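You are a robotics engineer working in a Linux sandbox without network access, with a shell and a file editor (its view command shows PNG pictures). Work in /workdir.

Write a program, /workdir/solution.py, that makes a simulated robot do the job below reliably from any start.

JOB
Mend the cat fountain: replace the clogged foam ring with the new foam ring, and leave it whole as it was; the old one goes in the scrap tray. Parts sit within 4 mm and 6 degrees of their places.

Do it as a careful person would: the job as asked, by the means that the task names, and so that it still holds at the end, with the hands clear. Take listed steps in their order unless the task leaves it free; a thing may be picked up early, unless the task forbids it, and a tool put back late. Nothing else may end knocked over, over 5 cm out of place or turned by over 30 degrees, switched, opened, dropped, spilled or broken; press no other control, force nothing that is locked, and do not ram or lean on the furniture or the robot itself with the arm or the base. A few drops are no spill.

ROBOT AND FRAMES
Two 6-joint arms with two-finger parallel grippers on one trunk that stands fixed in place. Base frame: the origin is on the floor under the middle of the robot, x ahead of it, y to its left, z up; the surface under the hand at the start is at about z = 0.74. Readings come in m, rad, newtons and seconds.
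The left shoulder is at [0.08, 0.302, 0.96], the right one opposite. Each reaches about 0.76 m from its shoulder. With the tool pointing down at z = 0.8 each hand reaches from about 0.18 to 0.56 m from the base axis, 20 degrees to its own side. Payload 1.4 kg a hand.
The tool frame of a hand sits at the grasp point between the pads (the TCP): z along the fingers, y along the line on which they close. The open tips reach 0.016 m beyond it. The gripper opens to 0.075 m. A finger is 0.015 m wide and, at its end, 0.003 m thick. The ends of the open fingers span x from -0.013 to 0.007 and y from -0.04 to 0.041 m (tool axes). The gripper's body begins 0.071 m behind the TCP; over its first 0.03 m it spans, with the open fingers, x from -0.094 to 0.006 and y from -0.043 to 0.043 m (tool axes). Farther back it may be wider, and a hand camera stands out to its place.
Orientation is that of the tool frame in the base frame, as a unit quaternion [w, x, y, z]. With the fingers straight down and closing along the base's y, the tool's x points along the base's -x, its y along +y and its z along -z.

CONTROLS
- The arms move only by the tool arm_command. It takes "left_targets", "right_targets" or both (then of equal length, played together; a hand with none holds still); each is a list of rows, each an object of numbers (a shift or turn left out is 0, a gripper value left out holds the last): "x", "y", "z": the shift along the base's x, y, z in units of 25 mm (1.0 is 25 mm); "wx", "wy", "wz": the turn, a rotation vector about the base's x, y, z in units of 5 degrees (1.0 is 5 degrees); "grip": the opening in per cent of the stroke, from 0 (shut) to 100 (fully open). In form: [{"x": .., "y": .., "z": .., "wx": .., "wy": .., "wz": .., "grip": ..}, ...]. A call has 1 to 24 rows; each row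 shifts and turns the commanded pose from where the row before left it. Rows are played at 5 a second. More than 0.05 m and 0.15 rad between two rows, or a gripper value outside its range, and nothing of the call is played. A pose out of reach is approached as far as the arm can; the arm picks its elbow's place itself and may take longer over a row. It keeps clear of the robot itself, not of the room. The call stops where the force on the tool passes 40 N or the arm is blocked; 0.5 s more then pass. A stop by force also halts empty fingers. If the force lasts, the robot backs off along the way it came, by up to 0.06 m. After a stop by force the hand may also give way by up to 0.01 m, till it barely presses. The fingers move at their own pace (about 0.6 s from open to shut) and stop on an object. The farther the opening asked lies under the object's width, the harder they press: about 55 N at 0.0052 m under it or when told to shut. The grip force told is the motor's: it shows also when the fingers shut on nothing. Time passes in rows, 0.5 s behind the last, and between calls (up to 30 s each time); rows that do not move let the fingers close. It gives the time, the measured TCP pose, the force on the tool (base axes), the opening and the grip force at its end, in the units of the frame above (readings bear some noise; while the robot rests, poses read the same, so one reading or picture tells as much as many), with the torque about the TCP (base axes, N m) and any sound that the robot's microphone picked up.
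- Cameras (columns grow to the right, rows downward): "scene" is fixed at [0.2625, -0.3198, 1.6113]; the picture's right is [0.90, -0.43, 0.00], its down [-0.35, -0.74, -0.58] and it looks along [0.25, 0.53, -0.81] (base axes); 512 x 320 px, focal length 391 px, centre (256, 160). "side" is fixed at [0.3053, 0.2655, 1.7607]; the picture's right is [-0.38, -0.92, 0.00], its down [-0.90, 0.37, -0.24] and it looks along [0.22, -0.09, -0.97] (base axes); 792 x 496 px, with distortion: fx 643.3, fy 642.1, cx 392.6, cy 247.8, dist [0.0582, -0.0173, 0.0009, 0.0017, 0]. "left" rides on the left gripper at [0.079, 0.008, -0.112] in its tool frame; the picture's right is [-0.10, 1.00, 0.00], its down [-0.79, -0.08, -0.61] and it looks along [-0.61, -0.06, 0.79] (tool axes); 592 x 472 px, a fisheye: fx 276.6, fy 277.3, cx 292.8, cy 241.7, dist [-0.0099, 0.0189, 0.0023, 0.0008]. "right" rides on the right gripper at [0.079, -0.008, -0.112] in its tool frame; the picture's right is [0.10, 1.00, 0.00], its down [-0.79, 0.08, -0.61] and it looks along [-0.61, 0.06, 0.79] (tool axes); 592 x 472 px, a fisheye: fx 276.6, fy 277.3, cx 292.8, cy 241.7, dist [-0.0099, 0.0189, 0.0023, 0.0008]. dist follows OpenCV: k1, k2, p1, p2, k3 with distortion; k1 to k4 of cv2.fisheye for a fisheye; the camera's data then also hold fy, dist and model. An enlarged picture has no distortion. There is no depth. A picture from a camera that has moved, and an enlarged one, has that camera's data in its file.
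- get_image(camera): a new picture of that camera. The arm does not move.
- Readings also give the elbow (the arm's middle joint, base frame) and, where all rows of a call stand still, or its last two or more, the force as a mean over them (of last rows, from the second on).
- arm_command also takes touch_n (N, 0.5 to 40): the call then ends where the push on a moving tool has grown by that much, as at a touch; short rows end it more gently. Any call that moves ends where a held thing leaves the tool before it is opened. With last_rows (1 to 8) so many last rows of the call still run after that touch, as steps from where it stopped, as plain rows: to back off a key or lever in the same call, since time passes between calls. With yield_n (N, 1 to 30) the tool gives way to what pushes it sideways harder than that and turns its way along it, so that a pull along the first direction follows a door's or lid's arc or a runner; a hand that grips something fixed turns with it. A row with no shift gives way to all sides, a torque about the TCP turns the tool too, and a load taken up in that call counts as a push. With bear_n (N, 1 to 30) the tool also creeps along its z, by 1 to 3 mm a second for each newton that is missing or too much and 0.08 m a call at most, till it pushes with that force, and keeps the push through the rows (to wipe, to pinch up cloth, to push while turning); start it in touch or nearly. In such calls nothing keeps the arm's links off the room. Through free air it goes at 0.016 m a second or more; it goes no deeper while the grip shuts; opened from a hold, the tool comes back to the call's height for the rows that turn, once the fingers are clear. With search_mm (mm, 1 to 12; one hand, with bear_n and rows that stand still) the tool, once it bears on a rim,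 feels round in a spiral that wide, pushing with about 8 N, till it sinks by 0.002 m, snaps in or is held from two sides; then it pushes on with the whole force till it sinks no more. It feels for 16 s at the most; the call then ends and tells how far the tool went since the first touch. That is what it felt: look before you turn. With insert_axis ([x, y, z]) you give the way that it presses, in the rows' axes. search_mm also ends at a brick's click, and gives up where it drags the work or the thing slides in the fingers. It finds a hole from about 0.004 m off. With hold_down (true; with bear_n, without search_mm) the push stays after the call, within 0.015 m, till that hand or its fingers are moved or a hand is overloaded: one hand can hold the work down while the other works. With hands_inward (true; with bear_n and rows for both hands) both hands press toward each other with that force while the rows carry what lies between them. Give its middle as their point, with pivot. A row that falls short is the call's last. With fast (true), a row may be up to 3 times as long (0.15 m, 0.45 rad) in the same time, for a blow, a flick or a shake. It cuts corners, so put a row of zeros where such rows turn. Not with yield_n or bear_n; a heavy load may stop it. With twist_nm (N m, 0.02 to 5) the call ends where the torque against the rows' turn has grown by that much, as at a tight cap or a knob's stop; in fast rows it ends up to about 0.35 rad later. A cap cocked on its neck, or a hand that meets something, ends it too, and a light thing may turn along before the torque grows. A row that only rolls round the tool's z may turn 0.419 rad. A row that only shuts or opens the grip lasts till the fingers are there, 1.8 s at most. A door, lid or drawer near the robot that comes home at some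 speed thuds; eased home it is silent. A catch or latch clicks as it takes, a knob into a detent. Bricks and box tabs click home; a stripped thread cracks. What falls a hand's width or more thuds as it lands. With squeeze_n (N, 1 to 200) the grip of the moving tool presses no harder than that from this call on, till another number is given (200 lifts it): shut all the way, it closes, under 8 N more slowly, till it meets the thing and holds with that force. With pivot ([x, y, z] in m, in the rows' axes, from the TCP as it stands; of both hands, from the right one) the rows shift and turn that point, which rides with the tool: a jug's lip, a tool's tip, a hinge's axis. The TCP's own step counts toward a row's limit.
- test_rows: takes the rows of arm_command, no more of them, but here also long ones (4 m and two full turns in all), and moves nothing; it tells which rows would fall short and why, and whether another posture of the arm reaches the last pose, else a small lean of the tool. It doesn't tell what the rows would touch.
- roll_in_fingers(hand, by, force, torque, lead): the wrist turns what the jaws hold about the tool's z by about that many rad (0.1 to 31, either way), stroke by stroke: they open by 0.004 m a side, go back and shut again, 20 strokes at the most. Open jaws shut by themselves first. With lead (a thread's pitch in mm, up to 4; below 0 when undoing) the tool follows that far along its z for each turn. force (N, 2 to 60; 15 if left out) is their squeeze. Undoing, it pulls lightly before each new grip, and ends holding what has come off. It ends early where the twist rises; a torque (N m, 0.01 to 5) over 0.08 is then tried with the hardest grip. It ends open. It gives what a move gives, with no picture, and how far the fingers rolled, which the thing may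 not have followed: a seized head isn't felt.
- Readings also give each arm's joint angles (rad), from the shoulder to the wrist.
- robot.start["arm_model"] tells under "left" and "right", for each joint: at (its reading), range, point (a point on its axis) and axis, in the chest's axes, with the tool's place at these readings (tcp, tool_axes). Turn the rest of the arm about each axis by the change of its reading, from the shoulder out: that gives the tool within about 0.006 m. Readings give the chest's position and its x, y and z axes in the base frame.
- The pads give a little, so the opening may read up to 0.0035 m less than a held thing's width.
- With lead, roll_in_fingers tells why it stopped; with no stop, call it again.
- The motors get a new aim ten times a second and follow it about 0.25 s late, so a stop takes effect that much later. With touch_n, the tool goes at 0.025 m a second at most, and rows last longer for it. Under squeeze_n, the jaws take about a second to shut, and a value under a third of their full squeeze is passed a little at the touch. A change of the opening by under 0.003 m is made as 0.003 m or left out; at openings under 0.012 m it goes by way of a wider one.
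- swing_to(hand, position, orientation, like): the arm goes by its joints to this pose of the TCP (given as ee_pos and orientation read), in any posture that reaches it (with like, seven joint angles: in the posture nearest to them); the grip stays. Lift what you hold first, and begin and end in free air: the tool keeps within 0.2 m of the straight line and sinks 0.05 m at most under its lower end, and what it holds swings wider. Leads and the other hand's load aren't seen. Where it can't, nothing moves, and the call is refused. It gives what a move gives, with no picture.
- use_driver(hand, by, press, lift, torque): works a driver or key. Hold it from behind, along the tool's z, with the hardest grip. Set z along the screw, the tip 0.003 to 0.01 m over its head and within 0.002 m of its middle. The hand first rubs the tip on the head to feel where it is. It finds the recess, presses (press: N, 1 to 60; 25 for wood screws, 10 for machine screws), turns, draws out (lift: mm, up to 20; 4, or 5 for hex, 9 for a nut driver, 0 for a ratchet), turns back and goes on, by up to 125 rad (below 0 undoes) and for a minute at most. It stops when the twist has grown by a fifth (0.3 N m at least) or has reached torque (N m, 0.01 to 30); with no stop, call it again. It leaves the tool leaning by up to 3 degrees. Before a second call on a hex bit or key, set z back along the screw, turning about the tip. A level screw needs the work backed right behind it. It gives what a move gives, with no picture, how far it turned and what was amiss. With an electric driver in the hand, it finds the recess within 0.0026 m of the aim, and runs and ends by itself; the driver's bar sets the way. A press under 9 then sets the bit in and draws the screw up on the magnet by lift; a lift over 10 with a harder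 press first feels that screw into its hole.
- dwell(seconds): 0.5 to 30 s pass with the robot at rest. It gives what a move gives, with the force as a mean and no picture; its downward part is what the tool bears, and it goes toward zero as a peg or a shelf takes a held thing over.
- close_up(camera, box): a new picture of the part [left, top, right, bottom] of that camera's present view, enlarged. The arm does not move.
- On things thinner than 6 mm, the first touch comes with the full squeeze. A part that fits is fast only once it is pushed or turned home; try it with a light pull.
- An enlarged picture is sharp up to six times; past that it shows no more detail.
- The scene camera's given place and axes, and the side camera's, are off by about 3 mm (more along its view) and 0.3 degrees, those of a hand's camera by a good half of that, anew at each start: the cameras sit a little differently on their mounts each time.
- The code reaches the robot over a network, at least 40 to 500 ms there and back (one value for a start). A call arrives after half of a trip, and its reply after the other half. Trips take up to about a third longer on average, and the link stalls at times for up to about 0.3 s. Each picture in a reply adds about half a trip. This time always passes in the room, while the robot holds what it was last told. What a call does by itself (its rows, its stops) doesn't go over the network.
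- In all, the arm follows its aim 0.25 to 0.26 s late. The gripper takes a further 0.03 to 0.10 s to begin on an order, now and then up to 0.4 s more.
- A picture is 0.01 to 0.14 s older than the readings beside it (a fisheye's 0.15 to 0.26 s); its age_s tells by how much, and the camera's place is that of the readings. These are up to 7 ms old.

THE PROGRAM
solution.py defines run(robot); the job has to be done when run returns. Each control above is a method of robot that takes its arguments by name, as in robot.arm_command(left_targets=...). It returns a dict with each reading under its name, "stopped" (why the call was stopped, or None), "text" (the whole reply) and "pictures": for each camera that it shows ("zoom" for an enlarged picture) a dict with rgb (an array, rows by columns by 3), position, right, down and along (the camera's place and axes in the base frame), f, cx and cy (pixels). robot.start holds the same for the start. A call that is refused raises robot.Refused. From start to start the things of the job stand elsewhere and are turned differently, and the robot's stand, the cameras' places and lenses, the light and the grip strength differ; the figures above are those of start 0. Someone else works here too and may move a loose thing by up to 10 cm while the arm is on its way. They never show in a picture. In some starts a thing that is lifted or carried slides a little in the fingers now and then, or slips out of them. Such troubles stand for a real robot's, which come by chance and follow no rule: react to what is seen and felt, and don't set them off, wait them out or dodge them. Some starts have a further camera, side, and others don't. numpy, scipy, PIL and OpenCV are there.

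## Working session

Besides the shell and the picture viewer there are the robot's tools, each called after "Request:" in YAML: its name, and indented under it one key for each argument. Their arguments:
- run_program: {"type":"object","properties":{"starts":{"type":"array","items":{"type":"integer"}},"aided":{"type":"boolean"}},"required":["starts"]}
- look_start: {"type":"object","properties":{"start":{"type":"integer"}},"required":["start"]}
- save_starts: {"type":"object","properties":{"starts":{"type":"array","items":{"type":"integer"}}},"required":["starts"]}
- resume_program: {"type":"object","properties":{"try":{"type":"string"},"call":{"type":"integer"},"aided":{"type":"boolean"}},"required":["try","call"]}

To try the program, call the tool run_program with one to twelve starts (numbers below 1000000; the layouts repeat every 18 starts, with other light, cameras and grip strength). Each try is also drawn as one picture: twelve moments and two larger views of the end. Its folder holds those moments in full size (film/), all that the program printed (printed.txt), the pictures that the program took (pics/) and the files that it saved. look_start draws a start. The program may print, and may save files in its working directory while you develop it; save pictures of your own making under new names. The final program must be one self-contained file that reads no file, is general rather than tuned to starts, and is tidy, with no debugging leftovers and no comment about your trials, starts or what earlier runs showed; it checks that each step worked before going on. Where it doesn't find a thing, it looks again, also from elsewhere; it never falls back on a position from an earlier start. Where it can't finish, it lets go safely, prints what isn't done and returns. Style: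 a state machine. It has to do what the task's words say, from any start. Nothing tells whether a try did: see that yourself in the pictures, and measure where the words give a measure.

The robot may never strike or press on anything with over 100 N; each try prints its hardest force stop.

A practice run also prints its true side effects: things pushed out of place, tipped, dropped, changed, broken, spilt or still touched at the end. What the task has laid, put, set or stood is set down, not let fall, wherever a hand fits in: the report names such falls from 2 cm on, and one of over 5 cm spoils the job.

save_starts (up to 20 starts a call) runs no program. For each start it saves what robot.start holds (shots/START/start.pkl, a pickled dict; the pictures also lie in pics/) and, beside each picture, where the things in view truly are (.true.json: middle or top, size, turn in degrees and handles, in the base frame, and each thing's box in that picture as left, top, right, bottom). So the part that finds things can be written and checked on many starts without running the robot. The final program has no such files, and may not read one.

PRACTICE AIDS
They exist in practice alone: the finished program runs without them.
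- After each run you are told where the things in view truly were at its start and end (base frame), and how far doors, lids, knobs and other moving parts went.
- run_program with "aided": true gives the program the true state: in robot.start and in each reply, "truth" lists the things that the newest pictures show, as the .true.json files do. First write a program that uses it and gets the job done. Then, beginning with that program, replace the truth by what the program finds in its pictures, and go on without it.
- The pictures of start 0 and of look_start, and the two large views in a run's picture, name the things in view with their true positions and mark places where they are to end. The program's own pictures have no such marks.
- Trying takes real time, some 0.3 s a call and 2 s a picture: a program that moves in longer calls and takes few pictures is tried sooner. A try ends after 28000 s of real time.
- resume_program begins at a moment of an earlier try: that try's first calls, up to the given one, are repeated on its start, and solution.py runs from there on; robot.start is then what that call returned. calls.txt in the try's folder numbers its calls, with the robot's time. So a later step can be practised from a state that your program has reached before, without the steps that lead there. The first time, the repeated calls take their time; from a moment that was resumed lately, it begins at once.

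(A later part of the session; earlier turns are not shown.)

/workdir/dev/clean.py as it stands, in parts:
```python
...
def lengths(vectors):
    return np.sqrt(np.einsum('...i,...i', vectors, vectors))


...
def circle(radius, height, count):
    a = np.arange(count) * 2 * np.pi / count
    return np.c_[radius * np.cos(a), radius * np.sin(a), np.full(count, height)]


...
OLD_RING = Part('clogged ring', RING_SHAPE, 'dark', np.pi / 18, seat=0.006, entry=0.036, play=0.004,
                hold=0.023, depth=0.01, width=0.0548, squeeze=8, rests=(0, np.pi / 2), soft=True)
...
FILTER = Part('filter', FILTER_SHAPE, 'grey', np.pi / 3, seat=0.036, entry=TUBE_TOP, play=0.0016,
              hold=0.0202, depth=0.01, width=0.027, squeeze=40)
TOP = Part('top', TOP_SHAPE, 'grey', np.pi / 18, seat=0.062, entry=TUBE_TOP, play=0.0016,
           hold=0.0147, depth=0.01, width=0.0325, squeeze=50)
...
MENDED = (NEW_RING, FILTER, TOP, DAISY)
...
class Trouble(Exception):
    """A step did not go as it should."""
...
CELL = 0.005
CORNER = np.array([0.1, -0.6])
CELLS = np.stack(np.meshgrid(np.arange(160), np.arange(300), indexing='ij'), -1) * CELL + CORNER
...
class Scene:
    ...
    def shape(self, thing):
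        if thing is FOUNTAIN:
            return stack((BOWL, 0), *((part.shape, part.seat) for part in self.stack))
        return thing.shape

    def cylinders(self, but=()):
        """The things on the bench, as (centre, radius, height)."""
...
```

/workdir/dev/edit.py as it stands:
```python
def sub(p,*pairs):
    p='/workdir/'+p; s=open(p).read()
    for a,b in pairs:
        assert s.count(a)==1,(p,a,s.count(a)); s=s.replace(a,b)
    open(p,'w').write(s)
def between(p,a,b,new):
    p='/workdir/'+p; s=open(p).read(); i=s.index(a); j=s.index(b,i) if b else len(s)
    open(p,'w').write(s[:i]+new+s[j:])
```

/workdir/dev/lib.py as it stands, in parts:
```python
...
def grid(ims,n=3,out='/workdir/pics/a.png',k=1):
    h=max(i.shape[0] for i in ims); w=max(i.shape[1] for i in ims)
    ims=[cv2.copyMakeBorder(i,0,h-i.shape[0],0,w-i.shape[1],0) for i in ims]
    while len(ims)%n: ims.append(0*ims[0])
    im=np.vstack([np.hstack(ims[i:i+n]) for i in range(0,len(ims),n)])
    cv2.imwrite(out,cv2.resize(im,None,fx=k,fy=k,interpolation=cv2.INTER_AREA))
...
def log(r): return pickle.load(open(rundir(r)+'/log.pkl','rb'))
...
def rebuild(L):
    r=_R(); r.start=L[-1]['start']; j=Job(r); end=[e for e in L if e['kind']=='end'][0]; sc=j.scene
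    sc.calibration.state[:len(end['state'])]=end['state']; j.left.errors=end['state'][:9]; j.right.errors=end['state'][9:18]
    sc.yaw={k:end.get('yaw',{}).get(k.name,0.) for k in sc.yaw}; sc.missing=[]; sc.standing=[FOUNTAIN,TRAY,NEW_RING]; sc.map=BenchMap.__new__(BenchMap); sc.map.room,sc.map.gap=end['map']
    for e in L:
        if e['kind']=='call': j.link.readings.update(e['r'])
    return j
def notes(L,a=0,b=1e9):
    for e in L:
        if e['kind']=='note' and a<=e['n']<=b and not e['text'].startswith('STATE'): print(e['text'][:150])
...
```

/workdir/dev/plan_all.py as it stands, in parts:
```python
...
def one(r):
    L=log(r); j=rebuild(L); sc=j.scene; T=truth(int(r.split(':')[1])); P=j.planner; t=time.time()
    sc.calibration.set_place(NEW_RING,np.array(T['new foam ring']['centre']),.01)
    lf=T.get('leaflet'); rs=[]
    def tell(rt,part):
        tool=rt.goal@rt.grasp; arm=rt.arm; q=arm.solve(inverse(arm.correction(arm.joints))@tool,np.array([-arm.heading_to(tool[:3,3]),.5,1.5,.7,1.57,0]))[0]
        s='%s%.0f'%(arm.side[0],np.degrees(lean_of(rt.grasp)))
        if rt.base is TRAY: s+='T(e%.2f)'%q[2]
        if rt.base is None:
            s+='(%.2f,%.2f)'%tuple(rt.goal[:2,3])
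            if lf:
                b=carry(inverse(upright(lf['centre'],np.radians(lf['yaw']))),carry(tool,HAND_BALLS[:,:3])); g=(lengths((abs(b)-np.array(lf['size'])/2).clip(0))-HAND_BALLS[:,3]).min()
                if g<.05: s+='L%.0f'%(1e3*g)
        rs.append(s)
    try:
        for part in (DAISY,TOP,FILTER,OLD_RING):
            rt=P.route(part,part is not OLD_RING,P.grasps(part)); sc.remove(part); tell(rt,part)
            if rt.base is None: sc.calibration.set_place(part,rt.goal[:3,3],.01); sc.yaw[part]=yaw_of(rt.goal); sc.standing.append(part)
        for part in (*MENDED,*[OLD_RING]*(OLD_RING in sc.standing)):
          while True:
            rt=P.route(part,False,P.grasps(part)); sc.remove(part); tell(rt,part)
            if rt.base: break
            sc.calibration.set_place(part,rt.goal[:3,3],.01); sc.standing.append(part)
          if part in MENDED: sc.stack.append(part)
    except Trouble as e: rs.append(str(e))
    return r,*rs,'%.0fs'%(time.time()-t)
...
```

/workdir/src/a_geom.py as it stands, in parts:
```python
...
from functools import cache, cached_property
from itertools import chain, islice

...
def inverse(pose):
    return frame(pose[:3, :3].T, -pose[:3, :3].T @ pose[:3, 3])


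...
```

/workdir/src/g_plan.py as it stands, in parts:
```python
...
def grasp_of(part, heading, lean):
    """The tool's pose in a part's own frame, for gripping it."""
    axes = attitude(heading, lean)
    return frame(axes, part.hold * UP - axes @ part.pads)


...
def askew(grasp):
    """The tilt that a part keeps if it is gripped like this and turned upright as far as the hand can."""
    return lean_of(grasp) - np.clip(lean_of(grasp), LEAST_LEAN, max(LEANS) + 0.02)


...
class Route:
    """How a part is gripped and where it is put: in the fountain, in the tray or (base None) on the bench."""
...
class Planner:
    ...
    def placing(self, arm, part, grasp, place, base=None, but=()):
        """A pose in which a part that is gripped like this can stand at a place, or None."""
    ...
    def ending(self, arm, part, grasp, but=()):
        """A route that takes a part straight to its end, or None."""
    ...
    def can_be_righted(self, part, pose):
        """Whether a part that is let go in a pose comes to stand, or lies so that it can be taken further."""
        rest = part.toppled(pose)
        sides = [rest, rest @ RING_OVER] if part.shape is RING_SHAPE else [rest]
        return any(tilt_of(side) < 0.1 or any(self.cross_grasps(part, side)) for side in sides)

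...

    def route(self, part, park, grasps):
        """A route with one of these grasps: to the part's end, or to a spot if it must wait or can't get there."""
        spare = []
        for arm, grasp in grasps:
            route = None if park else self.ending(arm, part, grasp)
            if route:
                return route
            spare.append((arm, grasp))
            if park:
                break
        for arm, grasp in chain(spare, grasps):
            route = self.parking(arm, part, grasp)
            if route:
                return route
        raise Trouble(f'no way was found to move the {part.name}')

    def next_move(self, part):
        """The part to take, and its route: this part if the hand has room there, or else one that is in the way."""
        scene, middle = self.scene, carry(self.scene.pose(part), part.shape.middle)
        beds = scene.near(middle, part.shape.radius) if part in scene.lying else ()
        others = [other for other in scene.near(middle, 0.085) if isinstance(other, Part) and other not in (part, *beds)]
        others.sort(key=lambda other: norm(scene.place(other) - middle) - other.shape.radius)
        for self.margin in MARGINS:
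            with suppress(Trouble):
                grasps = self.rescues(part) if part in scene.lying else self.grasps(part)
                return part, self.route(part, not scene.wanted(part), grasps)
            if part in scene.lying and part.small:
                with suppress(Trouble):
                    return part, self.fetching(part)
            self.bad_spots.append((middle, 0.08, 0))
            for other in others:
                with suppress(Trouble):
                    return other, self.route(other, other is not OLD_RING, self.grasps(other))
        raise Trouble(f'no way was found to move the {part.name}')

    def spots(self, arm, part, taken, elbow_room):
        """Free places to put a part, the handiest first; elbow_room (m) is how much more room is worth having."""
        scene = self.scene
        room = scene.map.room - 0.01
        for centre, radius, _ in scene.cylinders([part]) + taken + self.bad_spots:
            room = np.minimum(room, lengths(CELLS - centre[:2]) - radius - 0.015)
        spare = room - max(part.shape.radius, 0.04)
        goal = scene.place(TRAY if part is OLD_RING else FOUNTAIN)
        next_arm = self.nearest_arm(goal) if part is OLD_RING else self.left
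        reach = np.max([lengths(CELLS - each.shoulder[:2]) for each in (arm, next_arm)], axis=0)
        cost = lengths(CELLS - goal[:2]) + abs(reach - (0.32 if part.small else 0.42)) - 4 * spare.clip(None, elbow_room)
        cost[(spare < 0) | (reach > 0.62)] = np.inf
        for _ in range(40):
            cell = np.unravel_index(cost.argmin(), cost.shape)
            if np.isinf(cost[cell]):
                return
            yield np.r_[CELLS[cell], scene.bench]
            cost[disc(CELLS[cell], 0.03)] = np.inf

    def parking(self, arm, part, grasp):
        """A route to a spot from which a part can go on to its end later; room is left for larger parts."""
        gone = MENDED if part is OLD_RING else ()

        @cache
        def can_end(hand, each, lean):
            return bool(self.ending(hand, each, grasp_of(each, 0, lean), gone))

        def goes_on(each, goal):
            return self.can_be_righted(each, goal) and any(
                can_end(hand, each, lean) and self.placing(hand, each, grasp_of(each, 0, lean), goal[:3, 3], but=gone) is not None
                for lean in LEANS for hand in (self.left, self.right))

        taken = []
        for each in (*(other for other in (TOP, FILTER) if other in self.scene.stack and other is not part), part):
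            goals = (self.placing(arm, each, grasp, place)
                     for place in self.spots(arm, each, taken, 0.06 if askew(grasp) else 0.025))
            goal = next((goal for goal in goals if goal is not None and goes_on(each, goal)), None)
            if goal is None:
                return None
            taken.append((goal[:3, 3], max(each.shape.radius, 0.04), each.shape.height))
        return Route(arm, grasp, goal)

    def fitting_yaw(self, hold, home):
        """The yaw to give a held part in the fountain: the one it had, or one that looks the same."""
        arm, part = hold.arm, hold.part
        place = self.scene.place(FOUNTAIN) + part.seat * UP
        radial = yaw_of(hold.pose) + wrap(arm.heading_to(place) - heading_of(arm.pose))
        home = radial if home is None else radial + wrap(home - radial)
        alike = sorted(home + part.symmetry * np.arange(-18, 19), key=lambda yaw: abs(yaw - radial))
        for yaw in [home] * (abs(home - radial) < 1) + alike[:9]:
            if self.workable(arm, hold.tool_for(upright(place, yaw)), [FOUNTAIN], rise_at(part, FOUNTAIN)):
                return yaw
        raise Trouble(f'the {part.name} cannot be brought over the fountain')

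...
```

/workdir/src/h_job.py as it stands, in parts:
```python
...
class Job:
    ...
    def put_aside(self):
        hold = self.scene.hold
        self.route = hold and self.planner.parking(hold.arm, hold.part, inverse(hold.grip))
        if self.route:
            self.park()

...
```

View /workdir/pics/a.png

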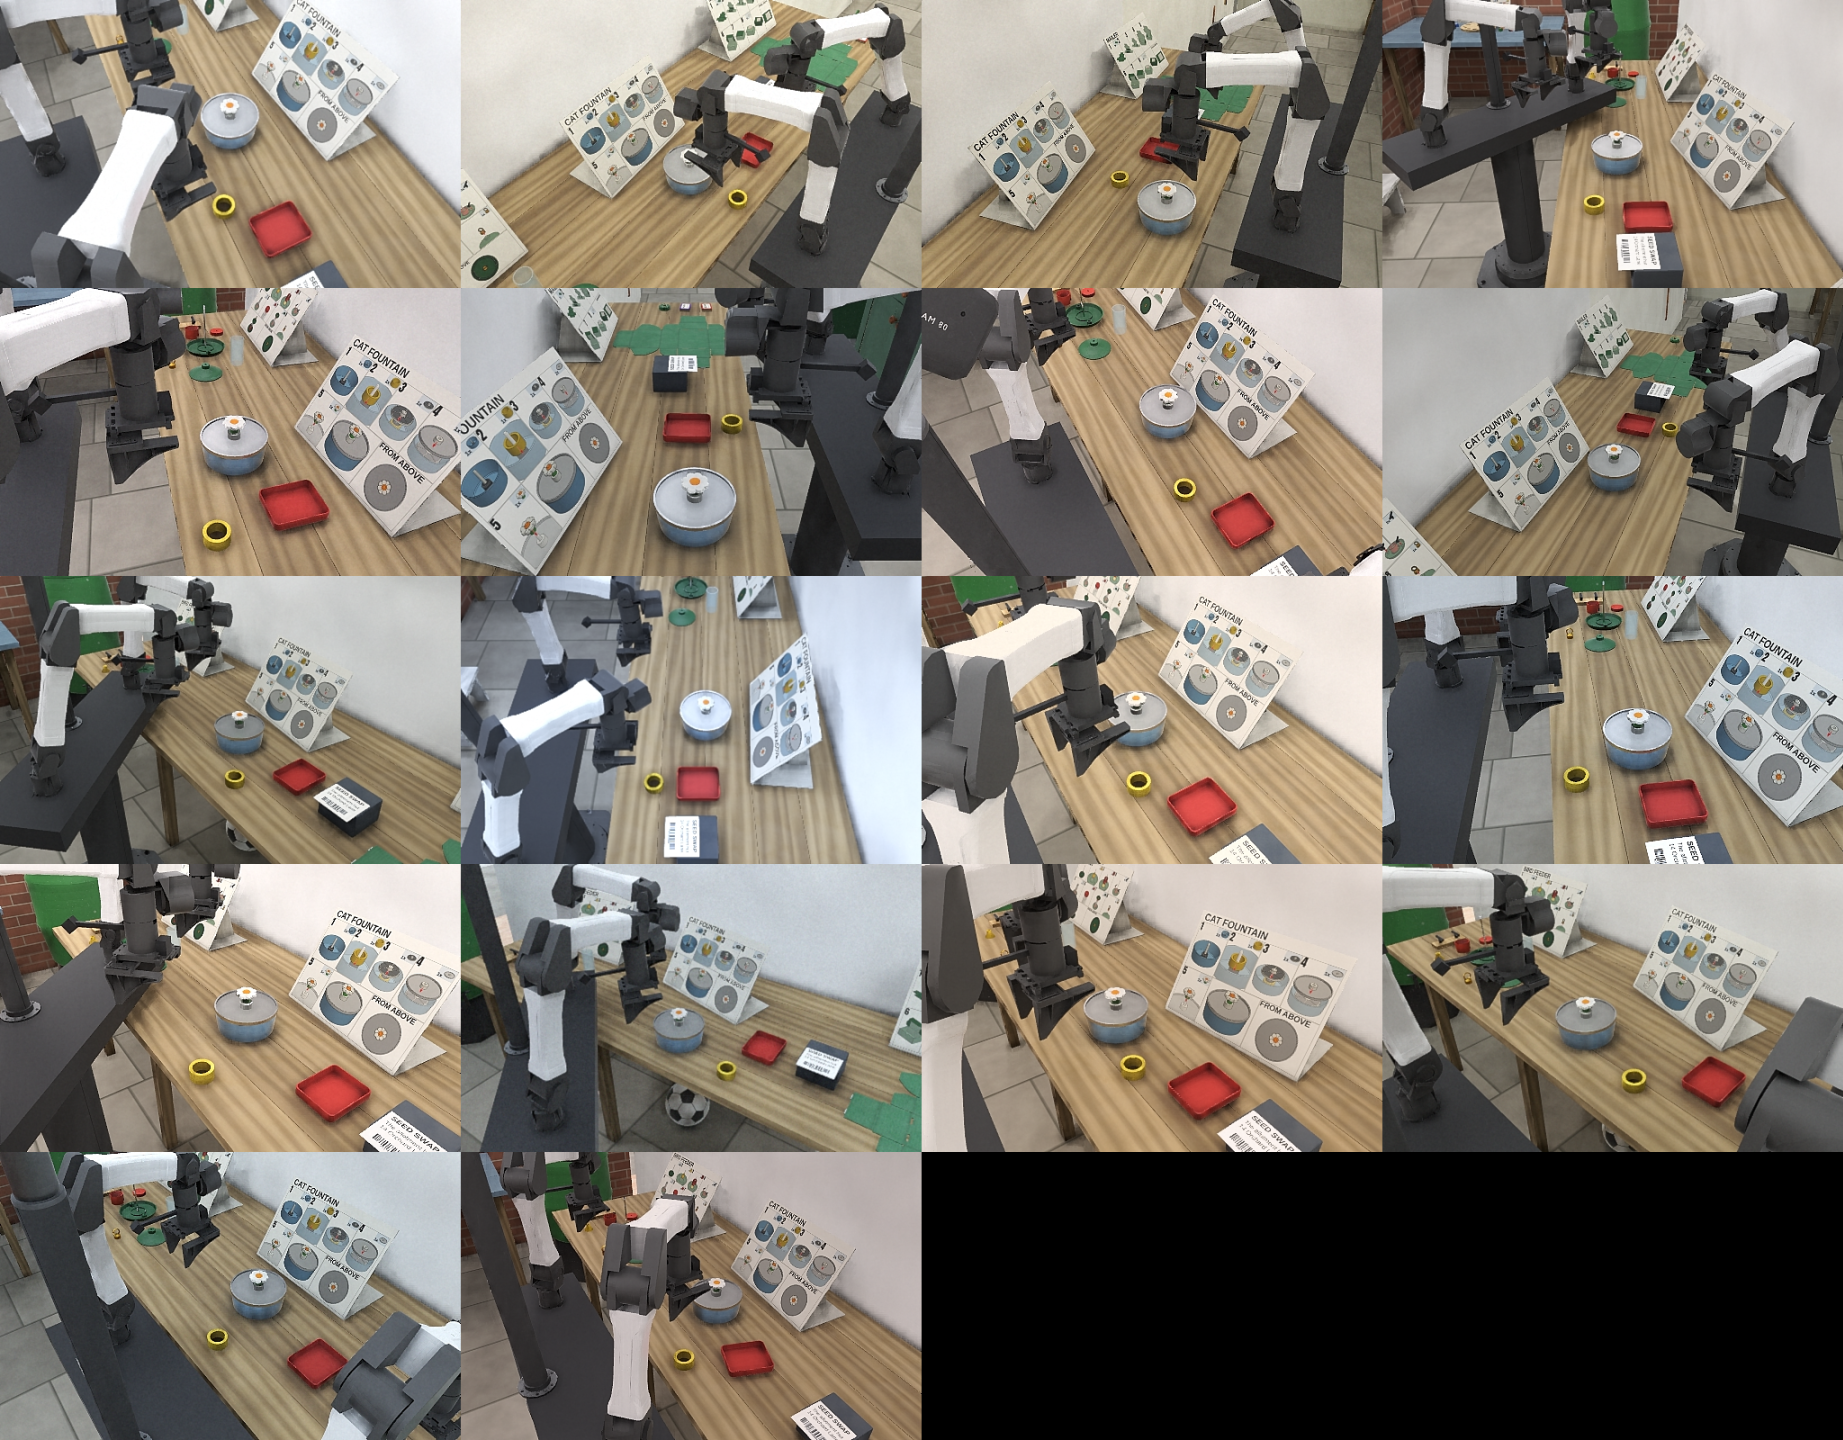

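```bash
cd /workdir && python3 - <<'E'
exec(open('dev/edit.py').read())
sub('src/g_plan.py',
("""        cost = lengths(CELLS - goal[:2]) + abs(reach - (0.32 if part.small else 0.42)) - 4 * spare.clip(None, elbow_room)
""","""        awkward = 2 * abs(reach - 0.32) if part.small else abs(reach - 0.42)
        cost = lengths(CELLS - goal[:2]) + awkward - 4 * spare.clip(None, elbow_room)
"""))
E
dev/build.sh; (timeout 330 python3 dev/t14.py 22:13 19:4; timeout 220 python3 dev/plan_all.py) 2>&1 | cut -c1-220; dev/build.sh probe
```

```text
2016 lines
22:13 [0.34 0.46] {'ppF': 2, 'F': 12, 'pF': 2} 0.6
19:4 [0.42 0.6 ] {'prF': 1, 'pF': 7, 'rpF': 2, 'rF': 3, 'ppF': 2, 'F': 1} 1.5
18:0 l20(0.38,0.32) l20(0.39,0.19) l20(0.45,0.45) l28T(e0.82) l20 l20 l20 l20 0s
18:1 l20(0.37,0.32) l20(0.37,0.59) l20(0.46,0.42) l20T(e1.74) l20 l20 l20 l20 0s
19:2 l20(0.31,0.41) l20(0.36,0.09) l20(0.45,0.46) l28T(e1.22) l20 l20 l20 l20 0s
22:3 l20(0.30,0.08) l20(0.42,0.51) l20(0.42,0.33) l20(0.42,-0.02) r20(0.23,0.17) l20 l20 l20 l20 r49T(e0.86) 2s
19:4 l20(0.42,0.60) l28(0.59,0.54) l20(0.46,0.41) l42T(e1.10) l20 l20 l28 l20 4s
19:5 l20(0.32,0.19) l20(0.56,0.13) l20(0.44,0.47) l20T(e0.93) l20 l20 l20 l20 0s
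19:6 l20(0.36,0.26) l20(0.52,0.20) l20(0.39,0.56) l20T(e1.32) l20 l20 l20 l20 0s
19:7 l20(0.38,0.30) l20(0.44,0.47) l20(0.45,0.14) l35T(e0.72) l20 l20 l20 l20 0s
22:8 l20(0.33,0.15) l20(0.40,0.36) l20(0.38,0.02) l20(0.49,0.02) l28 l20 l20 l20 r49T(e0.93) 2s
22:9 l20(0.38,0.27) l20(0.40,0.13) l20(0.47,0.39) l28T(e1.15) l20 l20 l20 l20 1s
20:10 l20(0.37,0.23) l20(0.36,0.09) l20(0.48,0.33) l49T(e1.15) l20 l20 l20 l20 1s
22:11 l20(0.36,0.42) l20(0.52,0.44) l20(0.48,0.27) l49T(e1.26) l20 l20 l20 l20 1s
22:12 l20(0.34,0.32) l20(0.39,0.56) l20(0.47,0.39) l20(0.51,0.00) l20 l20 l20 l20 r49T(e0.96) 2s
22:13 l20(0.34,0.46)L40 l20(0.27,0.24) l20(0.45,0.28)L30 no way was found to move the clogged ring 3s
22:14 l20(0.38,0.23) l20(0.42,0.52) l20(0.48,0.34) l20(0.37,0.00) l20 l20 l20 l20 r20T(e0.98) 0s
22:15 l20(0.38,0.36) l20(0.45,0.68) l20(0.42,0.51) l42T(e0.82) l20 l20 l20 l20 1s
2090 lines
```

```bash
cd /workdir && python3 - <<'E'
exec(open('dev/edit.py').read())
between('src/g_plan.py','    def parking(self','    def fitting_yaw','''    def parking(self, arm, part, grasp, anywhere=False):
        """A route to a spot, by choice one from which the part can go on to its end; room is left for larger parts."""
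        gone = MENDED if part is OLD_RING else ()

        @cache
        def can_end(hand, each, lean):
            return bool(self.ending(hand, each, grasp_of(each, 0, lean), gone))

        def goes_on(each, goal):
            return self.can_be_righted(each, goal) and any(
                self.placing(hand, each, grasp_of(each, 0, lean), goal[:3, 3], but=gone) is not None
                for lean in LEANS for hand in (self.left, self.right) if can_end(hand, each, lean))

        taken = []
        for each in (*(other for other in (TOP, FILTER) if other in self.scene.stack and other is not part), part):
            spots = self.spots(arm, each, taken, 0.06 if askew(grasp) else 0.025)
            goal = next((goal for goal in (self.placing(arm, each, grasp, spot) for spot in spots)
                         if goal is not None and (anywhere or goes_on(each, goal))), None)
            if goal is None:
                return None
            taken.append((goal[:3, 3], max(each.shape.radius, 0.04), each.shape.height))
        return Route(arm, grasp, goal)

''')
between('src/g_plan.py','    def route(self','    def next_move','''    def route(self, part, park, grasps):
        """A route with one of these grasps: to the part's end, or to a spot if it must wait or can't get there."""
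        tried = []
        for arm, grasp in grasps:
            tried.append((arm, grasp))
            route = self.parking(arm, part, grasp) if park else self.ending(arm, part, grasp)
            if route:
                return route
        on_bench = part in self.scene.standing or part in self.scene.lying
        for anywhere in [False] * (not park) + [True] * (not on_bench):
            for arm, grasp in tried:
                route = self.parking(arm, part, grasp, anywhere)
                if route:
                    return route
        raise Trouble(f'no way was found to move the {part.name}')

''')
sub('src/h_job.py',("self.planner.parking(hold.arm, hold.part, inverse(hold.grip))","self.planner.parking(hold.arm, hold.part, inverse(hold.grip), anywhere=True)"))
sub('src/a_geom.py',("from itertools import chain, islice","from itertools import islice"))
E
grep -n "chain(" src/*.py | grep -v "self.chain\|arm.chain\|def chain"; sed -i 's/        for part in (\*MENDED,\*\[OLD_RING\]/        for part in (*MENDED,*[OLD_RING]/' dev/plan_all.py; dev/build.sh; timeout 220 python3 dev/plan_all.py 22:13 22:3 22:12 22:8 2>&1 | cut -c1-220; dev/build.sh probe
```

```text
2016 lines
22:13 l20(0.34,0.46)L40 l20(0.27,0.24) l20(0.45,0.28)L30 l20(0.36,-0.04) l42 l20 l20 l20 r20(0.58,-0.17) r49T(e0.93) 8s
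22:3 l20(0.30,0.08) l20(0.42,0.51) l20(0.42,0.33) l20(0.42,-0.02) r20(0.23,0.17) l20 l20 l20 l20 r49T(e0.86) 2s
22:12 l20(0.34,0.32) l20(0.39,0.56) l20(0.47,0.39) l20(0.51,0.00) l20 l20 l20 l20 r49T(e0.96) 1s
22:8 l20(0.33,0.15) l20(0.40,0.36) l20(0.38,0.02) l20(0.49,0.02) l28 l20 l20 l20 r49T(e0.93) 2s
2090 lines
```

Request:
run_program:
  starts: [121,111,120,116,112,110]
  aided: true

```text
start 121: the program ran to its end; ended at 328 s after 267 calls; force stops 0; side effects: cf foam is still touched; picture: runs/029_start121/film.png
truly, at the start (base frame, m): cat fountain bowl middle [0.432, 0.09, 0.789], turned -92.0 degrees; new foam ring middle [0.543, -0.111, 0.754], turned -109.0 degrees; fountain top middle [0.432, 0.09, 0.812], turned -92.0 degrees; daisy spout middle [0.432, 0.09, 0.839], turned -92.0 degrees; scrap top [0.696, -0.025, 0.744], turned -45.0 degrees; leaflet middle [0.621, 0.356, 0.873], turned -59.0 degrees
truly, at the end (base frame, m): cat fountain bowl middle [0.431, 0.09, 0.789], turned -92.0 degrees; new foam ring middle [0.549, -0.059, 0.784], turned -107.0 degrees; carbon filter middle [0.481, 0.259, 0.751], turned -73.0 degrees; fountain top middle [0.291, 0.246, 0.75], turned -131.0 degrees; daisy spout middle [0.275, 0.098, 0.756], turned -128.0 degrees; clogged foam ring middle [0.443, -0.073, 0.754], turned -57.0 degrees; scrap top [0.696, -0.025, 0.744], turned -45.0 degrees; scrap tray middle [0.696, -0.025, 0.752], turned -45.0 degrees; label middle [0.798, -0.192, 0.815], turned -45.0 degrees; label feeder middle [0.824, -0.166, 0.777], turned -45.0 degrees; leaflet middle [0.621, 0.356, 0.873], turned -59.0 degrees; mailer left inner wall middle [0.874, -0.323, 0.741], turned to 0.0 degrees (shut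 90.0, open 0.0)
truly, parts that move: mailer left inner wall turns from 90 (shut) to 0 (open) degrees: 0 at the start, 0 to 0 on the way, 0 at the end; mailer left wall top turns from 90 (shut) to 0 (open) degrees: -0 at the start, -0 to -0 on the way, -0 at the end
#184 scrap clogged ring TROUBLE the scrap tray is out of reach
Traceback (most recent call last):
  File "solution.py", line 2084, in run
    job=Job(robot); _J.append(job); job.run()
                                    ~~~~~~~^^
  File "solution.py", line 1665, in run
    state = getattr(self, state.value)()
  File "solution.py", line 2070, in g
    try: return f(self)
                ~^^^^^^
  File "solution.py", line 1881, in fit
    yaw = self.planner.fitting_yaw(hold, self.home_yaw.get(part))
  File "solution.py", line 1596, in fitting_yaw
    for yaw in [home] * (abs(home - radial) < 1) + alike[:9]:
               ~~~~~~~^~~~~~~~~~~~~~~~~~~~~~~~~~
TypeError: can't multiply sequence by non-int of type 'numpy.bool'

start 111: the program ran to its end; ended at 254 s after 233 calls; force stops 0; side effects: cf foam is still touched; picture: runs/029_start111/film.png
truly, at the start (base frame, m): cat fountain bowl middle [0.432, 0.141, 0.789], turned -41.0 degrees; new foam ring middle [0.553, -0.089, 0.754], turned -134.0 degrees; fountain top middle [0.432, 0.141, 0.812], turned -41.0 degrees; daisy spout middle [0.432, 0.141, 0.839], turned -41.0 degrees; scrap top [0.696, -0.025, 0.744], turned -45.0 degrees; leaflet middle [0.713, 0.36, 0.873], turned -30.0 degrees
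truly, at the end (base frame, m): cat fountain bowl middle [0.432, 0.141, 0.789], turned -41.0 degrees; new foam ring middle [0.553, -0.089, 0.776], turned -135.0 degrees; carbon filter middle [0.48, 0.291, 0.751], turned -22.0 degrees; fountain top middle [0.42, 0.516, 0.75], turned 8.0 degrees; daisy spout middle [0.289, 0.083, 0.756], turned -137.0 degrees; clogged foam ring middle [0.363, 0.003, 0.754], turned -92.0 degrees; scrap top [0.696, -0.025, 0.744], turned -45.0 degrees; scrap tray middle [0.696, -0.025, 0.752], turned -45.0 degrees; label middle [0.798, -0.192, 0.815], turned -45.0 degrees; label feeder middle [0.824, -0.166, 0.777], turned -45.0 degrees; mailer left inner wall middle [0.874, -0.323, 0.741], turned to 0.0 degrees (shut 90.0, open 0.0); mailer left wall top middle [0.902, -0.35, 0.741], turned to -0.0 degrees (shut 90.0, open 0.0)
truly, parts that move: mailer left inner wall turns from 90 (shut) to 0 (open) degrees: 0 at the start, 0 to 0 on the way, 0 at the end; mailer left wall top turns from 90 (shut) to 0 (open) degrees: -0 at the start, -0 to -0 on the way, -0 at the end
Traceback (most recent call last):
  File "solution.py", line 2084, in run
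    job=Job(robot); _J.append(job); job.run()
                                    ~~~~~~~^^
  File "solution.py", line 1665, in run
    state = getattr(self, state.value)()
  File "solution.py", line 2070, in g
    try: return f(self)
                ~^^^^^^
  File "solution.py", line 1881, in fit
    yaw = self.planner.fitting_yaw(hold, self.home_yaw.get(part))
  File "solution.py", line 1596, in fitting_yaw
    for yaw in [home] * (abs(home - radial) < 1) + alike[:9]:
               ~~~~~~~^~~~~~~~~~~~~~~~~~~~~~~~~~
TypeError: can't multiply sequence by non-int of type 'numpy.bool'

start 120: the program ran to its end; ended at 300 s after 243 calls; force stops 0; side effects: cf foam is still touched; picture: runs/029_start120/film.png
truly, at the start (base frame, m): cat fountain bowl middle [0.469, 0.206, 0.789], turned -107.0 degrees; new foam ring middle [0.399, -0.014, 0.754], turned -69.0 degrees; fountain top middle [0.469, 0.206, 0.812], turned -107.0 degrees; daisy spout middle [0.469, 0.206, 0.839], turned -107.0 degrees; scrap top [0.697, -0.025, 0.744], turned -45.0 degrees; rain roof middle [0.074, 0.513, 0.758], turned 45.0 degrees
truly, at the end (base frame, m): cat fountain bowl middle [0.469, 0.206, 0.789], turned -107.0 degrees; new foam ring middle [0.399, -0.015, 0.78], turned -69.0 degrees; carbon filter middle [0.486, 0.389, 0.751], turned -101.0 degrees; fountain top middle [0.41, 0.557, 0.75], turned -75.0 degrees; daisy spout middle [0.352, 0.316, 0.756], turned -109.0 degrees; clogged foam ring middle [0.508, -0.003, 0.754], turned -129.0 degrees; scrap top [0.697, -0.025, 0.744], turned -45.0 degrees; scrap tray middle [0.697, -0.025, 0.752], turned -45.0 degrees; label middle [0.798, -0.192, 0.815], turned -45.0 degrees
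Traceback (most recent call last):
  File "solution.py", line 2084, in run
    job=Job(robot); _J.append(job); job.run()
                                    ~~~~~~~^^
  File "solution.py", line 1665, in run
    state = getattr(self, state.value)()
  File "solution.py", line 2070, in g
    try: return f(self)
                ~^^^^^^
  File "solution.py", line 1881, in fit
    yaw = self.planner.fitting_yaw(hold, self.home_yaw.get(part))
  File "solution.py", line 1596, in fitting_yaw
    for yaw in [home] * (abs(home - radial) < 1) + alike[:9]:
               ~~~~~~~^~~~~~~~~~~~~~~~~~~~~~~~~~
TypeError: can't multiply sequence by non-int of type 'numpy.bool'

start 116: the program ran to its end; ended at 293 s after 235 calls; force stops 0; side effects: cf foam is still touched; picture: runs/029_start116/film.png
truly, at the start (base frame, m): cat fountain bowl middle [0.489, 0.157, 0.789], turned -108.0 degrees; new foam ring middle [0.504, -0.068, 0.754], turned 58.0 degrees; fountain top middle [0.489, 0.157, 0.812], turned -108.0 degrees; daisy spout middle [0.489, 0.157, 0.839], turned -108.0 degrees; scrap top [0.696, -0.025, 0.744], turned -45.0 degrees; leaflet middle [0.679, 0.348, 0.873], turned -53.0 degrees
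truly, at the end (base frame, m): cat fountain bowl middle [0.489, 0.157, 0.789], turned -108.0 degrees; new foam ring middle [0.504, -0.07, 0.782], turned 59.0 degrees; carbon filter middle [0.378, 0.018, 0.751], turned -109.0 degrees; fountain top middle [0.404, 0.354, 0.75], turned -57.0 degrees; daisy spout middle [0.329, 0.146, 0.756], turned -97.0 degrees; clogged foam ring middle [0.494, 0.015, 0.754], turned -153.0 degrees; scrap top [0.696, -0.025, 0.744], turned -45.0 degrees; scrap tray middle [0.696, -0.025, 0.752], turned -45.0 degrees; label middle [0.798, -0.192, 0.815], turned -45.0 degrees; label feeder middle [0.824, -0.166, 0.777], turned -45.0 degrees; leaflet middle [0.679, 0.348, 0.873], turned -53.0 degrees
Traceback (most recent call last):
  File "solution.py", line 2084, in run
    job=Job(robot); _J.append(job); job.run()
                                    ~~~~~~~^^
  File "solution.py", line 1665, in run
    state = getattr(self, state.value)()
  File "solution.py", line 2070, in g
    try: return f(self)
                ~^^^^^^
  File "solution.py", line 1881, in fit
    yaw = self.planner.fitting_yaw(hold, self.home_yaw.get(part))
  File "solution.py", line 1596, in fitting_yaw
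    for yaw in [home] * (abs(home - radial) < 1) + alike[:9]:
               ~~~~~~~^~~~~~~~~~~~~~~~~~~~~~~~~~
TypeError: can't multiply sequence by non-int of type 'numpy.bool'

start 112: the program ran to its end; ended at 272 s after 239 calls; force stops 0; side effects: cf foam is still touched; picture: runs/029_start112/film.png
truly, at the start (base frame, m): cat fountain bowl middle [0.544, 0.243, 0.789], turned -103.0 degrees; new foam ring middle [0.44, -0.009, 0.754], turned 20.0 degrees; fountain top middle [0.544, 0.243, 0.812], turned -103.0 degrees; daisy spout middle [0.544, 0.243, 0.839], turned -103.0 degrees; scrap top [0.625, 0.033, 0.744], turned 92.0 degrees; label middle [0.579, -0.3, 0.815], turned -90.0 degrees; scrap tray middle [0.625, 0.033, 0.752], turned 92.0 degrees
truly, at the end (base frame, m): cat fountain bowl middle [0.544, 0.242, 0.789], turned -103.0 degrees; new foam ring middle [0.436, -0.009, 0.778], turned 20.0 degrees; carbon filter middle [0.467, 0.403, 0.751], turned -83.0 degrees; fountain top middle [0.463, 0.584, 0.75], turned -47.0 degrees; daisy spout middle [0.402, 0.294, 0.756], turned -130.0 degrees; clogged foam ring middle [0.634, 0.027, 0.758], turned -122.0 degrees; scrap top [0.625, 0.033, 0.744], turned 92.0 degrees; scrap tray middle [0.625, 0.033, 0.752], turned 92.0 degrees; label middle [0.579, -0.3, 0.815], turned -90.0 degrees; label feeder middle [0.616, -0.3, 0.777], turned -90.0 degrees; mailer left front ear middle [0.443, -0.537, 0.741], turned to -0.0 degrees (shut 90.0, open 0.0); mailer left inner wall middle [0.54, -0.446, 0.741], turned to 0.0 degrees (shut 90.0, open 0.0); mailer left wall top middle [0.54, -0.485, 0.741], turned to -0.0 degrees (shut 90.0, open 0.0); mailer left outer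 wall middle [0.54, -0.525, 0.741], turned to 0.0 degrees (shut 90.0, open 0.0); leaflet middle [0.865, 0.122, 0.873], turned -83.0 degrees; mailer front wall middle [0.442, -0.66, 0.741], turned to 0.0 degrees (shut 90.0, open 0.0)
truly, parts that move: mailer left front ear turns from 90 (shut) to 0 (open) degrees: -0 at the start, -0 to -0 on the way, -0 at the end; mailer left inner wall turns from 90 (shut) to 0 (open) degrees: 0 at the start, 0 to 0 on the way, 0 at the end; mailer left wall top turns from 90 (shut) to 0 (open) degrees: -0 at the start, -0 to -0 on the way, -0 at the end; mailer left outer wall turns from 90 (shut) to 0 (open) degrees: 0 at the start, 0 to 0 on the way, 0 at the end; mailer front wall turns from 90 (shut) to 0 (open) degrees: 0 at the start, 0 to 0 on the way, 0 at the end; mailer right front ear turns from 90 (shut) to 0 (open) degrees: -0 at the start, -0 to -0 on the way, -0 at the end; mailer left back ear turns from 90 (shut) to 0 (open) degrees: 0 at the start, 0 to 0 on the way, 0 at the end
Traceback (most recent call last):
  File "solution.py", line 2084, in run
    job=Job(robot); _J.append(job); job.run()
                                    ~~~~~~~^^
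  File "solution.py", line 1665, in run
    state = getattr(self, state.value)()
  File "solution.py", line 2070, in g
    try: return f(self)
                ~^^^^^^
  File "solution.py", line 1881, in fit
    yaw = self.planner.fitting_yaw(hold, self.home_yaw.get(part))
  File "solution.py", line 1596, in fitting_yaw
    for yaw in [home] * (abs(home - radial) < 1) + alike[:9]:
               ~~~~~~~^~~~~~~~~~~~~~~~~~~~~~~~~~
TypeError: can't multiply sequence by non-int of type 'numpy.bool'

start 110: the program ran to its end; ended at 270 s after 228 calls; force stops 0; side effects: cf foam is still touched; picture: runs/029_start110/film.png
truly, at the start (base frame, m): cat fountain bowl middle [0.39, 0.286, 0.789], turned -46.0 degrees; new foam ring middle [0.588, 0.2, 0.754], turned -70.0 degrees; fountain top middle [0.39, 0.286, 0.812], turned -46.0 degrees; daisy spout middle [0.39, 0.286, 0.839], turned -46.0 degrees; scrap top [0.525, -0.01, 0.744], turned -90.0 degrees; label middle [0.479, -0.2, 0.815], turned -90.0 degrees; mailer left inner wall middle [0.44, -0.346, 0.741], turned to 0.0 degrees (shut 90.0, open 0.0); mailer left wall top middle [0.44, -0.385, 0.741], turned to -0.0 degrees (shut 90.0, open 0.0); label feeder middle [0.516, -0.2, 0.777], turned -90.0 degrees; mailer left outer wall middle [0.44, -0.425, 0.741], turned to 0.0 degrees (shut 90.0, open 0.0); mailer left front ear middle [0.343, -0.437, 0.741], turned to -0.0 degrees (shut 90.0, open 0.0); mailer left back ear middle [0.537, -0.437, 0.741], turned to 0.0 degrees (shut 90.0, open 0.0); mailer middle [0.44, -0.56, 0.741], turned -90.0 degrees; mailer front wall middle [0.342, -0.56, 0.741], turned to 0.0 degrees (shut 90.0, open 0.0); mailer left lid wing middle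 [0.635, -0.446, 0.741], turned to 0.0 degrees (shut 90.0, open 0.0); mailer back wall middle [0.538, -0.56, 0.741], turned to -0.0 degrees (shut 90.0, open 0.0)
truly, at the end (base frame, m): cat fountain bowl middle [0.39, 0.286, 0.789], turned -46.0 degrees; new foam ring middle [0.589, 0.201, 0.777], turned -70.0 degrees; carbon filter middle [0.448, 0.46, 0.751], turned 0.0 degrees; fountain top middle [0.359, 0.095, 0.75], turned -57.0 degrees; daisy spout middle [0.321, 0.408, 0.756], turned -52.0 degrees; clogged foam ring middle [0.533, -0.019, 0.758], turned -77.0 degrees; scrap top [0.526, -0.011, 0.744], turned -90.0 degrees; scrap tray middle [0.526, -0.011, 0.752], turned -90.0 degrees; leaflet middle [0.834, 0.287, 0.873], turned -85.0 degrees; mailer left front ear middle [0.343, -0.437, 0.741], turned to -0.0 degrees (shut 90.0, open 0.0); mailer left inner wall middle [0.44, -0.346, 0.741], turned to 0.0 degrees (shut 90.0, open 0.0); mailer left wall top middle [0.44, -0.385, 0.741], turned to -0.0 degrees (shut 90.0, open 0.0); mailer left outer wall middle [0.44, -0.425, 0.741], turned to 0.0 degrees (shut 90.0, open 0.0); mailer front wall middle [0.342, -0.56, 0.741], turned to 0.0 degrees (shut 90.0, open 0.0); label middle [0.479, -0.2, 0.815], turned -90.0 degrees; mailer middle [0.44, -0.56, 0.741], turned -90.0 degrees
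truly, parts that move: mailer left inner wall turns from 90 (shut) to 0 (open) degrees: 0 at the start, 0 to 0 on the way, 0 at the end; mailer left wall top turns from 90 (shut) to 0 (open) degrees: -0 at the start, -0 to -0 on the way, -0 at the end; mailer left outer wall turns from 90 (shut) to 0 (open) degrees: 0 at the start, 0 to 0 on the way, 0 at the end; mailer left front ear turns from 90 (shut) to 0 (open) degrees: -0 at the start, -0 to -0 on the way, -0 at the end; mailer left back ear turns from 90 (shut) to 0 (open) degrees: 0 at the start, 0 to 0 on the way, 0 at the end; mailer front wall turns from 90 (shut) to 0 (open) degrees: 0 at the start, 0 to 0 on the way, 0 at the end; mailer left lid wing turns from 90 (shut) to 0 (open) degrees: 0 at the start, 0 to 0 on the way, 0 at the end; mailer back wall turns from 90 (shut) to 0 (open) degrees: -0 at the start, -0 to -0 on the way, -0 at the end
Traceback (most recent call last):
  File "solution.py", line 2084, in run
    job=Job(robot); _J.append(job); job.run()
                                    ~~~~~~~^^
  File "solution.py", line 1665, in run
    state = getattr(self, state.value)()
  File "solution.py", line 2070, in g
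    try: return f(self)
                ~^^^^^^
  File "solution.py", line 1881, in fit
    yaw = self.planner.fitting_yaw(hold, self.home_yaw.get(part))
  File "solution.py", line 1596, in fitting_yaw
    for yaw in [home] * (abs(home - radial) < 1) + alike[:9]:
               ~~~~~~~^~~~~~~~~~~~~~~~~~~~~~~~~~
TypeError: can't multiply sequence by non-int of type 'numpy.bool'
```

```bash
cd /workdir && python3 - <<'E'
exec(open('dev/edit.py').read())
sub('src/g_plan.py',
("        for yaw in [home] * (abs(home - radial) < 1) + alike[:9]:\n","        for yaw in ([home] if abs(home - radial) < 1 else []) + alike[:9]:\n"))
E
dev/build.sh probe; python3 - <<'E'
exec(open('dev/lib.py').read())
for s in (121,111,120,116,112,110):
    L=log(f'29:{s}'); print('--',s); 
    if s==121: notes(L)
    else: print([e['text'] for e in L if e['kind']=='note' and e['text'].startswith(('take','survey'))])
ims=[]
for s in (121,111,120,116,112,110):
    L=log(f'29:{s}'); j=rebuild(L); sc=j.scene
    im=np.dstack([np.uint8(255*(sc.map.room>0)),np.uint8(255*(sc.map.gap>0)),np.uint8(np.clip(sc.map.room*2000,0,255))])
    im=cv2.resize(im,None,fx=2,fy=2,interpolation=0)
    px=lambda p:tuple(int(v) for v in ((np.array(p[:2])-CORNER)/CELL*2)[::-1])
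    for c,rad,h in sc.cylinders(): cv2.circle(im,px(c),int(rad/CELL*2),(0,0,0),1)
    ims.append(np.ascontiguousarray(im[::-1,::-1]))
grid(ims,2)
E
```

```text
2090 lines
-- 121
survey daisy #0-28 t33 cpu22.6 
  #44  heard: pop
loosen daisy #28-46 t83 cpu2.1 
take daisy #46-65 t104 cpu2.0 left l20 [0.265 0.1  ]
park daisy #65-82 t122 cpu1.1 
take top #82-102 t143 cpu1.4 left l20 [0.275 0.25 ]
park top #102-118 t160 cpu0.8 
take filter #118-140 t184 cpu1.2 left l20 [0.465 0.27 ]
park filter #140-157 t202 cpu0.9 
take clogged ring #157-182 t228 cpu1.5 left l49 [ 0.669  -0.0017]
#184 scrap clogged ring TROUBLE the scrap tray is out of reach
scrap clogged ring #182-184 t232 cpu0.4 
recover clogged ring #184-188 t236 cpu0.4 
search clogged ring #188-188 t236 cpu0.5 
park clogged ring #188-207 t256 cpu0.9 
  #221 stopped in row 1 (right hand): the held thing left the tool; the commanded pose is now the measured one
take new ring #207-226 t282 cpu2.4 right l20 [ 0.54 -0.05]
park new ring #226-246 t301 cpu0.8 
take new ring #246-267 t328 cpu1.7 left l35 [0.4219 0.0983]
fit new ring #267-267 t328 cpu0.0 
-- 111
['survey daisy #0-28 t28 cpu27.1 ', 'take daisy #46-65 t98 cpu2.4 left l20 [0.29 0.08]', 'take top #82-104 t136 cpu1.3 left l20 [0.42  0.515]', 'take filter #125-147 t177 cpu1.4 left l20 [0.48 0.3 ]', 'take clogged ring #166-192 t218 cpu2.1 left l20 [0.365 0.   ]', 'take new ring #209-233 t254 cpu1.8 left l42 [0.4345 0.139 ]']
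-- 120
['survey daisy #0-28 t33 cpu27.7 ', 'take daisy #52-71 t115 cpu2.2 left l20 [0.335 0.32 ]', 'take top #88-111 t158 cpu1.4 left l20 [0.39 0.56]', 'take filter #132-158 t210 cpu1.4 left l20 [0.47  0.395]', 'take clogged ring #177-203 t259 cpu2.0 left l20 [0.495 0.   ]', 'take new ring #222-243 t299 cpu1.3 left l20 [0.4548 0.2093]']
-- 116
['survey daisy #0-28 t34 cpu25.6 ', 'take daisy #50-71 t116 cpu2.3 left l20 [0.325 0.15 ]', 'take top #88-108 t157 cpu1.3 left l20 [0.4  0.36]', 'take filter #125-152 t205 cpu1.5 left l20 [0.375 0.025]', 'take clogged ring #171-197 t253 cpu1.9 left l20 [0.49 0.02]', 'take new ring #215-235 t293 cpu1.6 left l28 [0.4864 0.1633]']
-- 112
['survey daisy #0-28 t30 cpu25.4 ', 'take daisy #47-67 t102 cpu2.7 left l20 [0.4  0.29]', 'take top #84-109 t144 cpu1.9 left l20 [0.46 0.58]', 'take filter #128-155 t191 cpu1.4 left l20 [0.465 0.4  ]', 'take clogged ring #173-199 t234 cpu1.8 left l42 [0.621  0.0245]', 'take new ring #221-239 t271 cpu1.3 left l20 [0.5425 0.2362]']
-- 110
['survey daisy #0-28 t31 cpu27.1 ', 'take daisy #50-68 t107 cpu2.2 left l20 [0.32  0.405]', 'take top #86-106 t145 cpu1.4 left l20 [0.365 0.09 ]', 'take filter #122-146 t186 cpu1.3 left l20 [0.45 0.46]', 'take clogged ring #164-190 t231 cpu1.5 left l28 [ 0.5304 -0.0111]', 'take new ring #211-228 t269 cpu1.2 left l20 [0.3938 0.2845]']
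```

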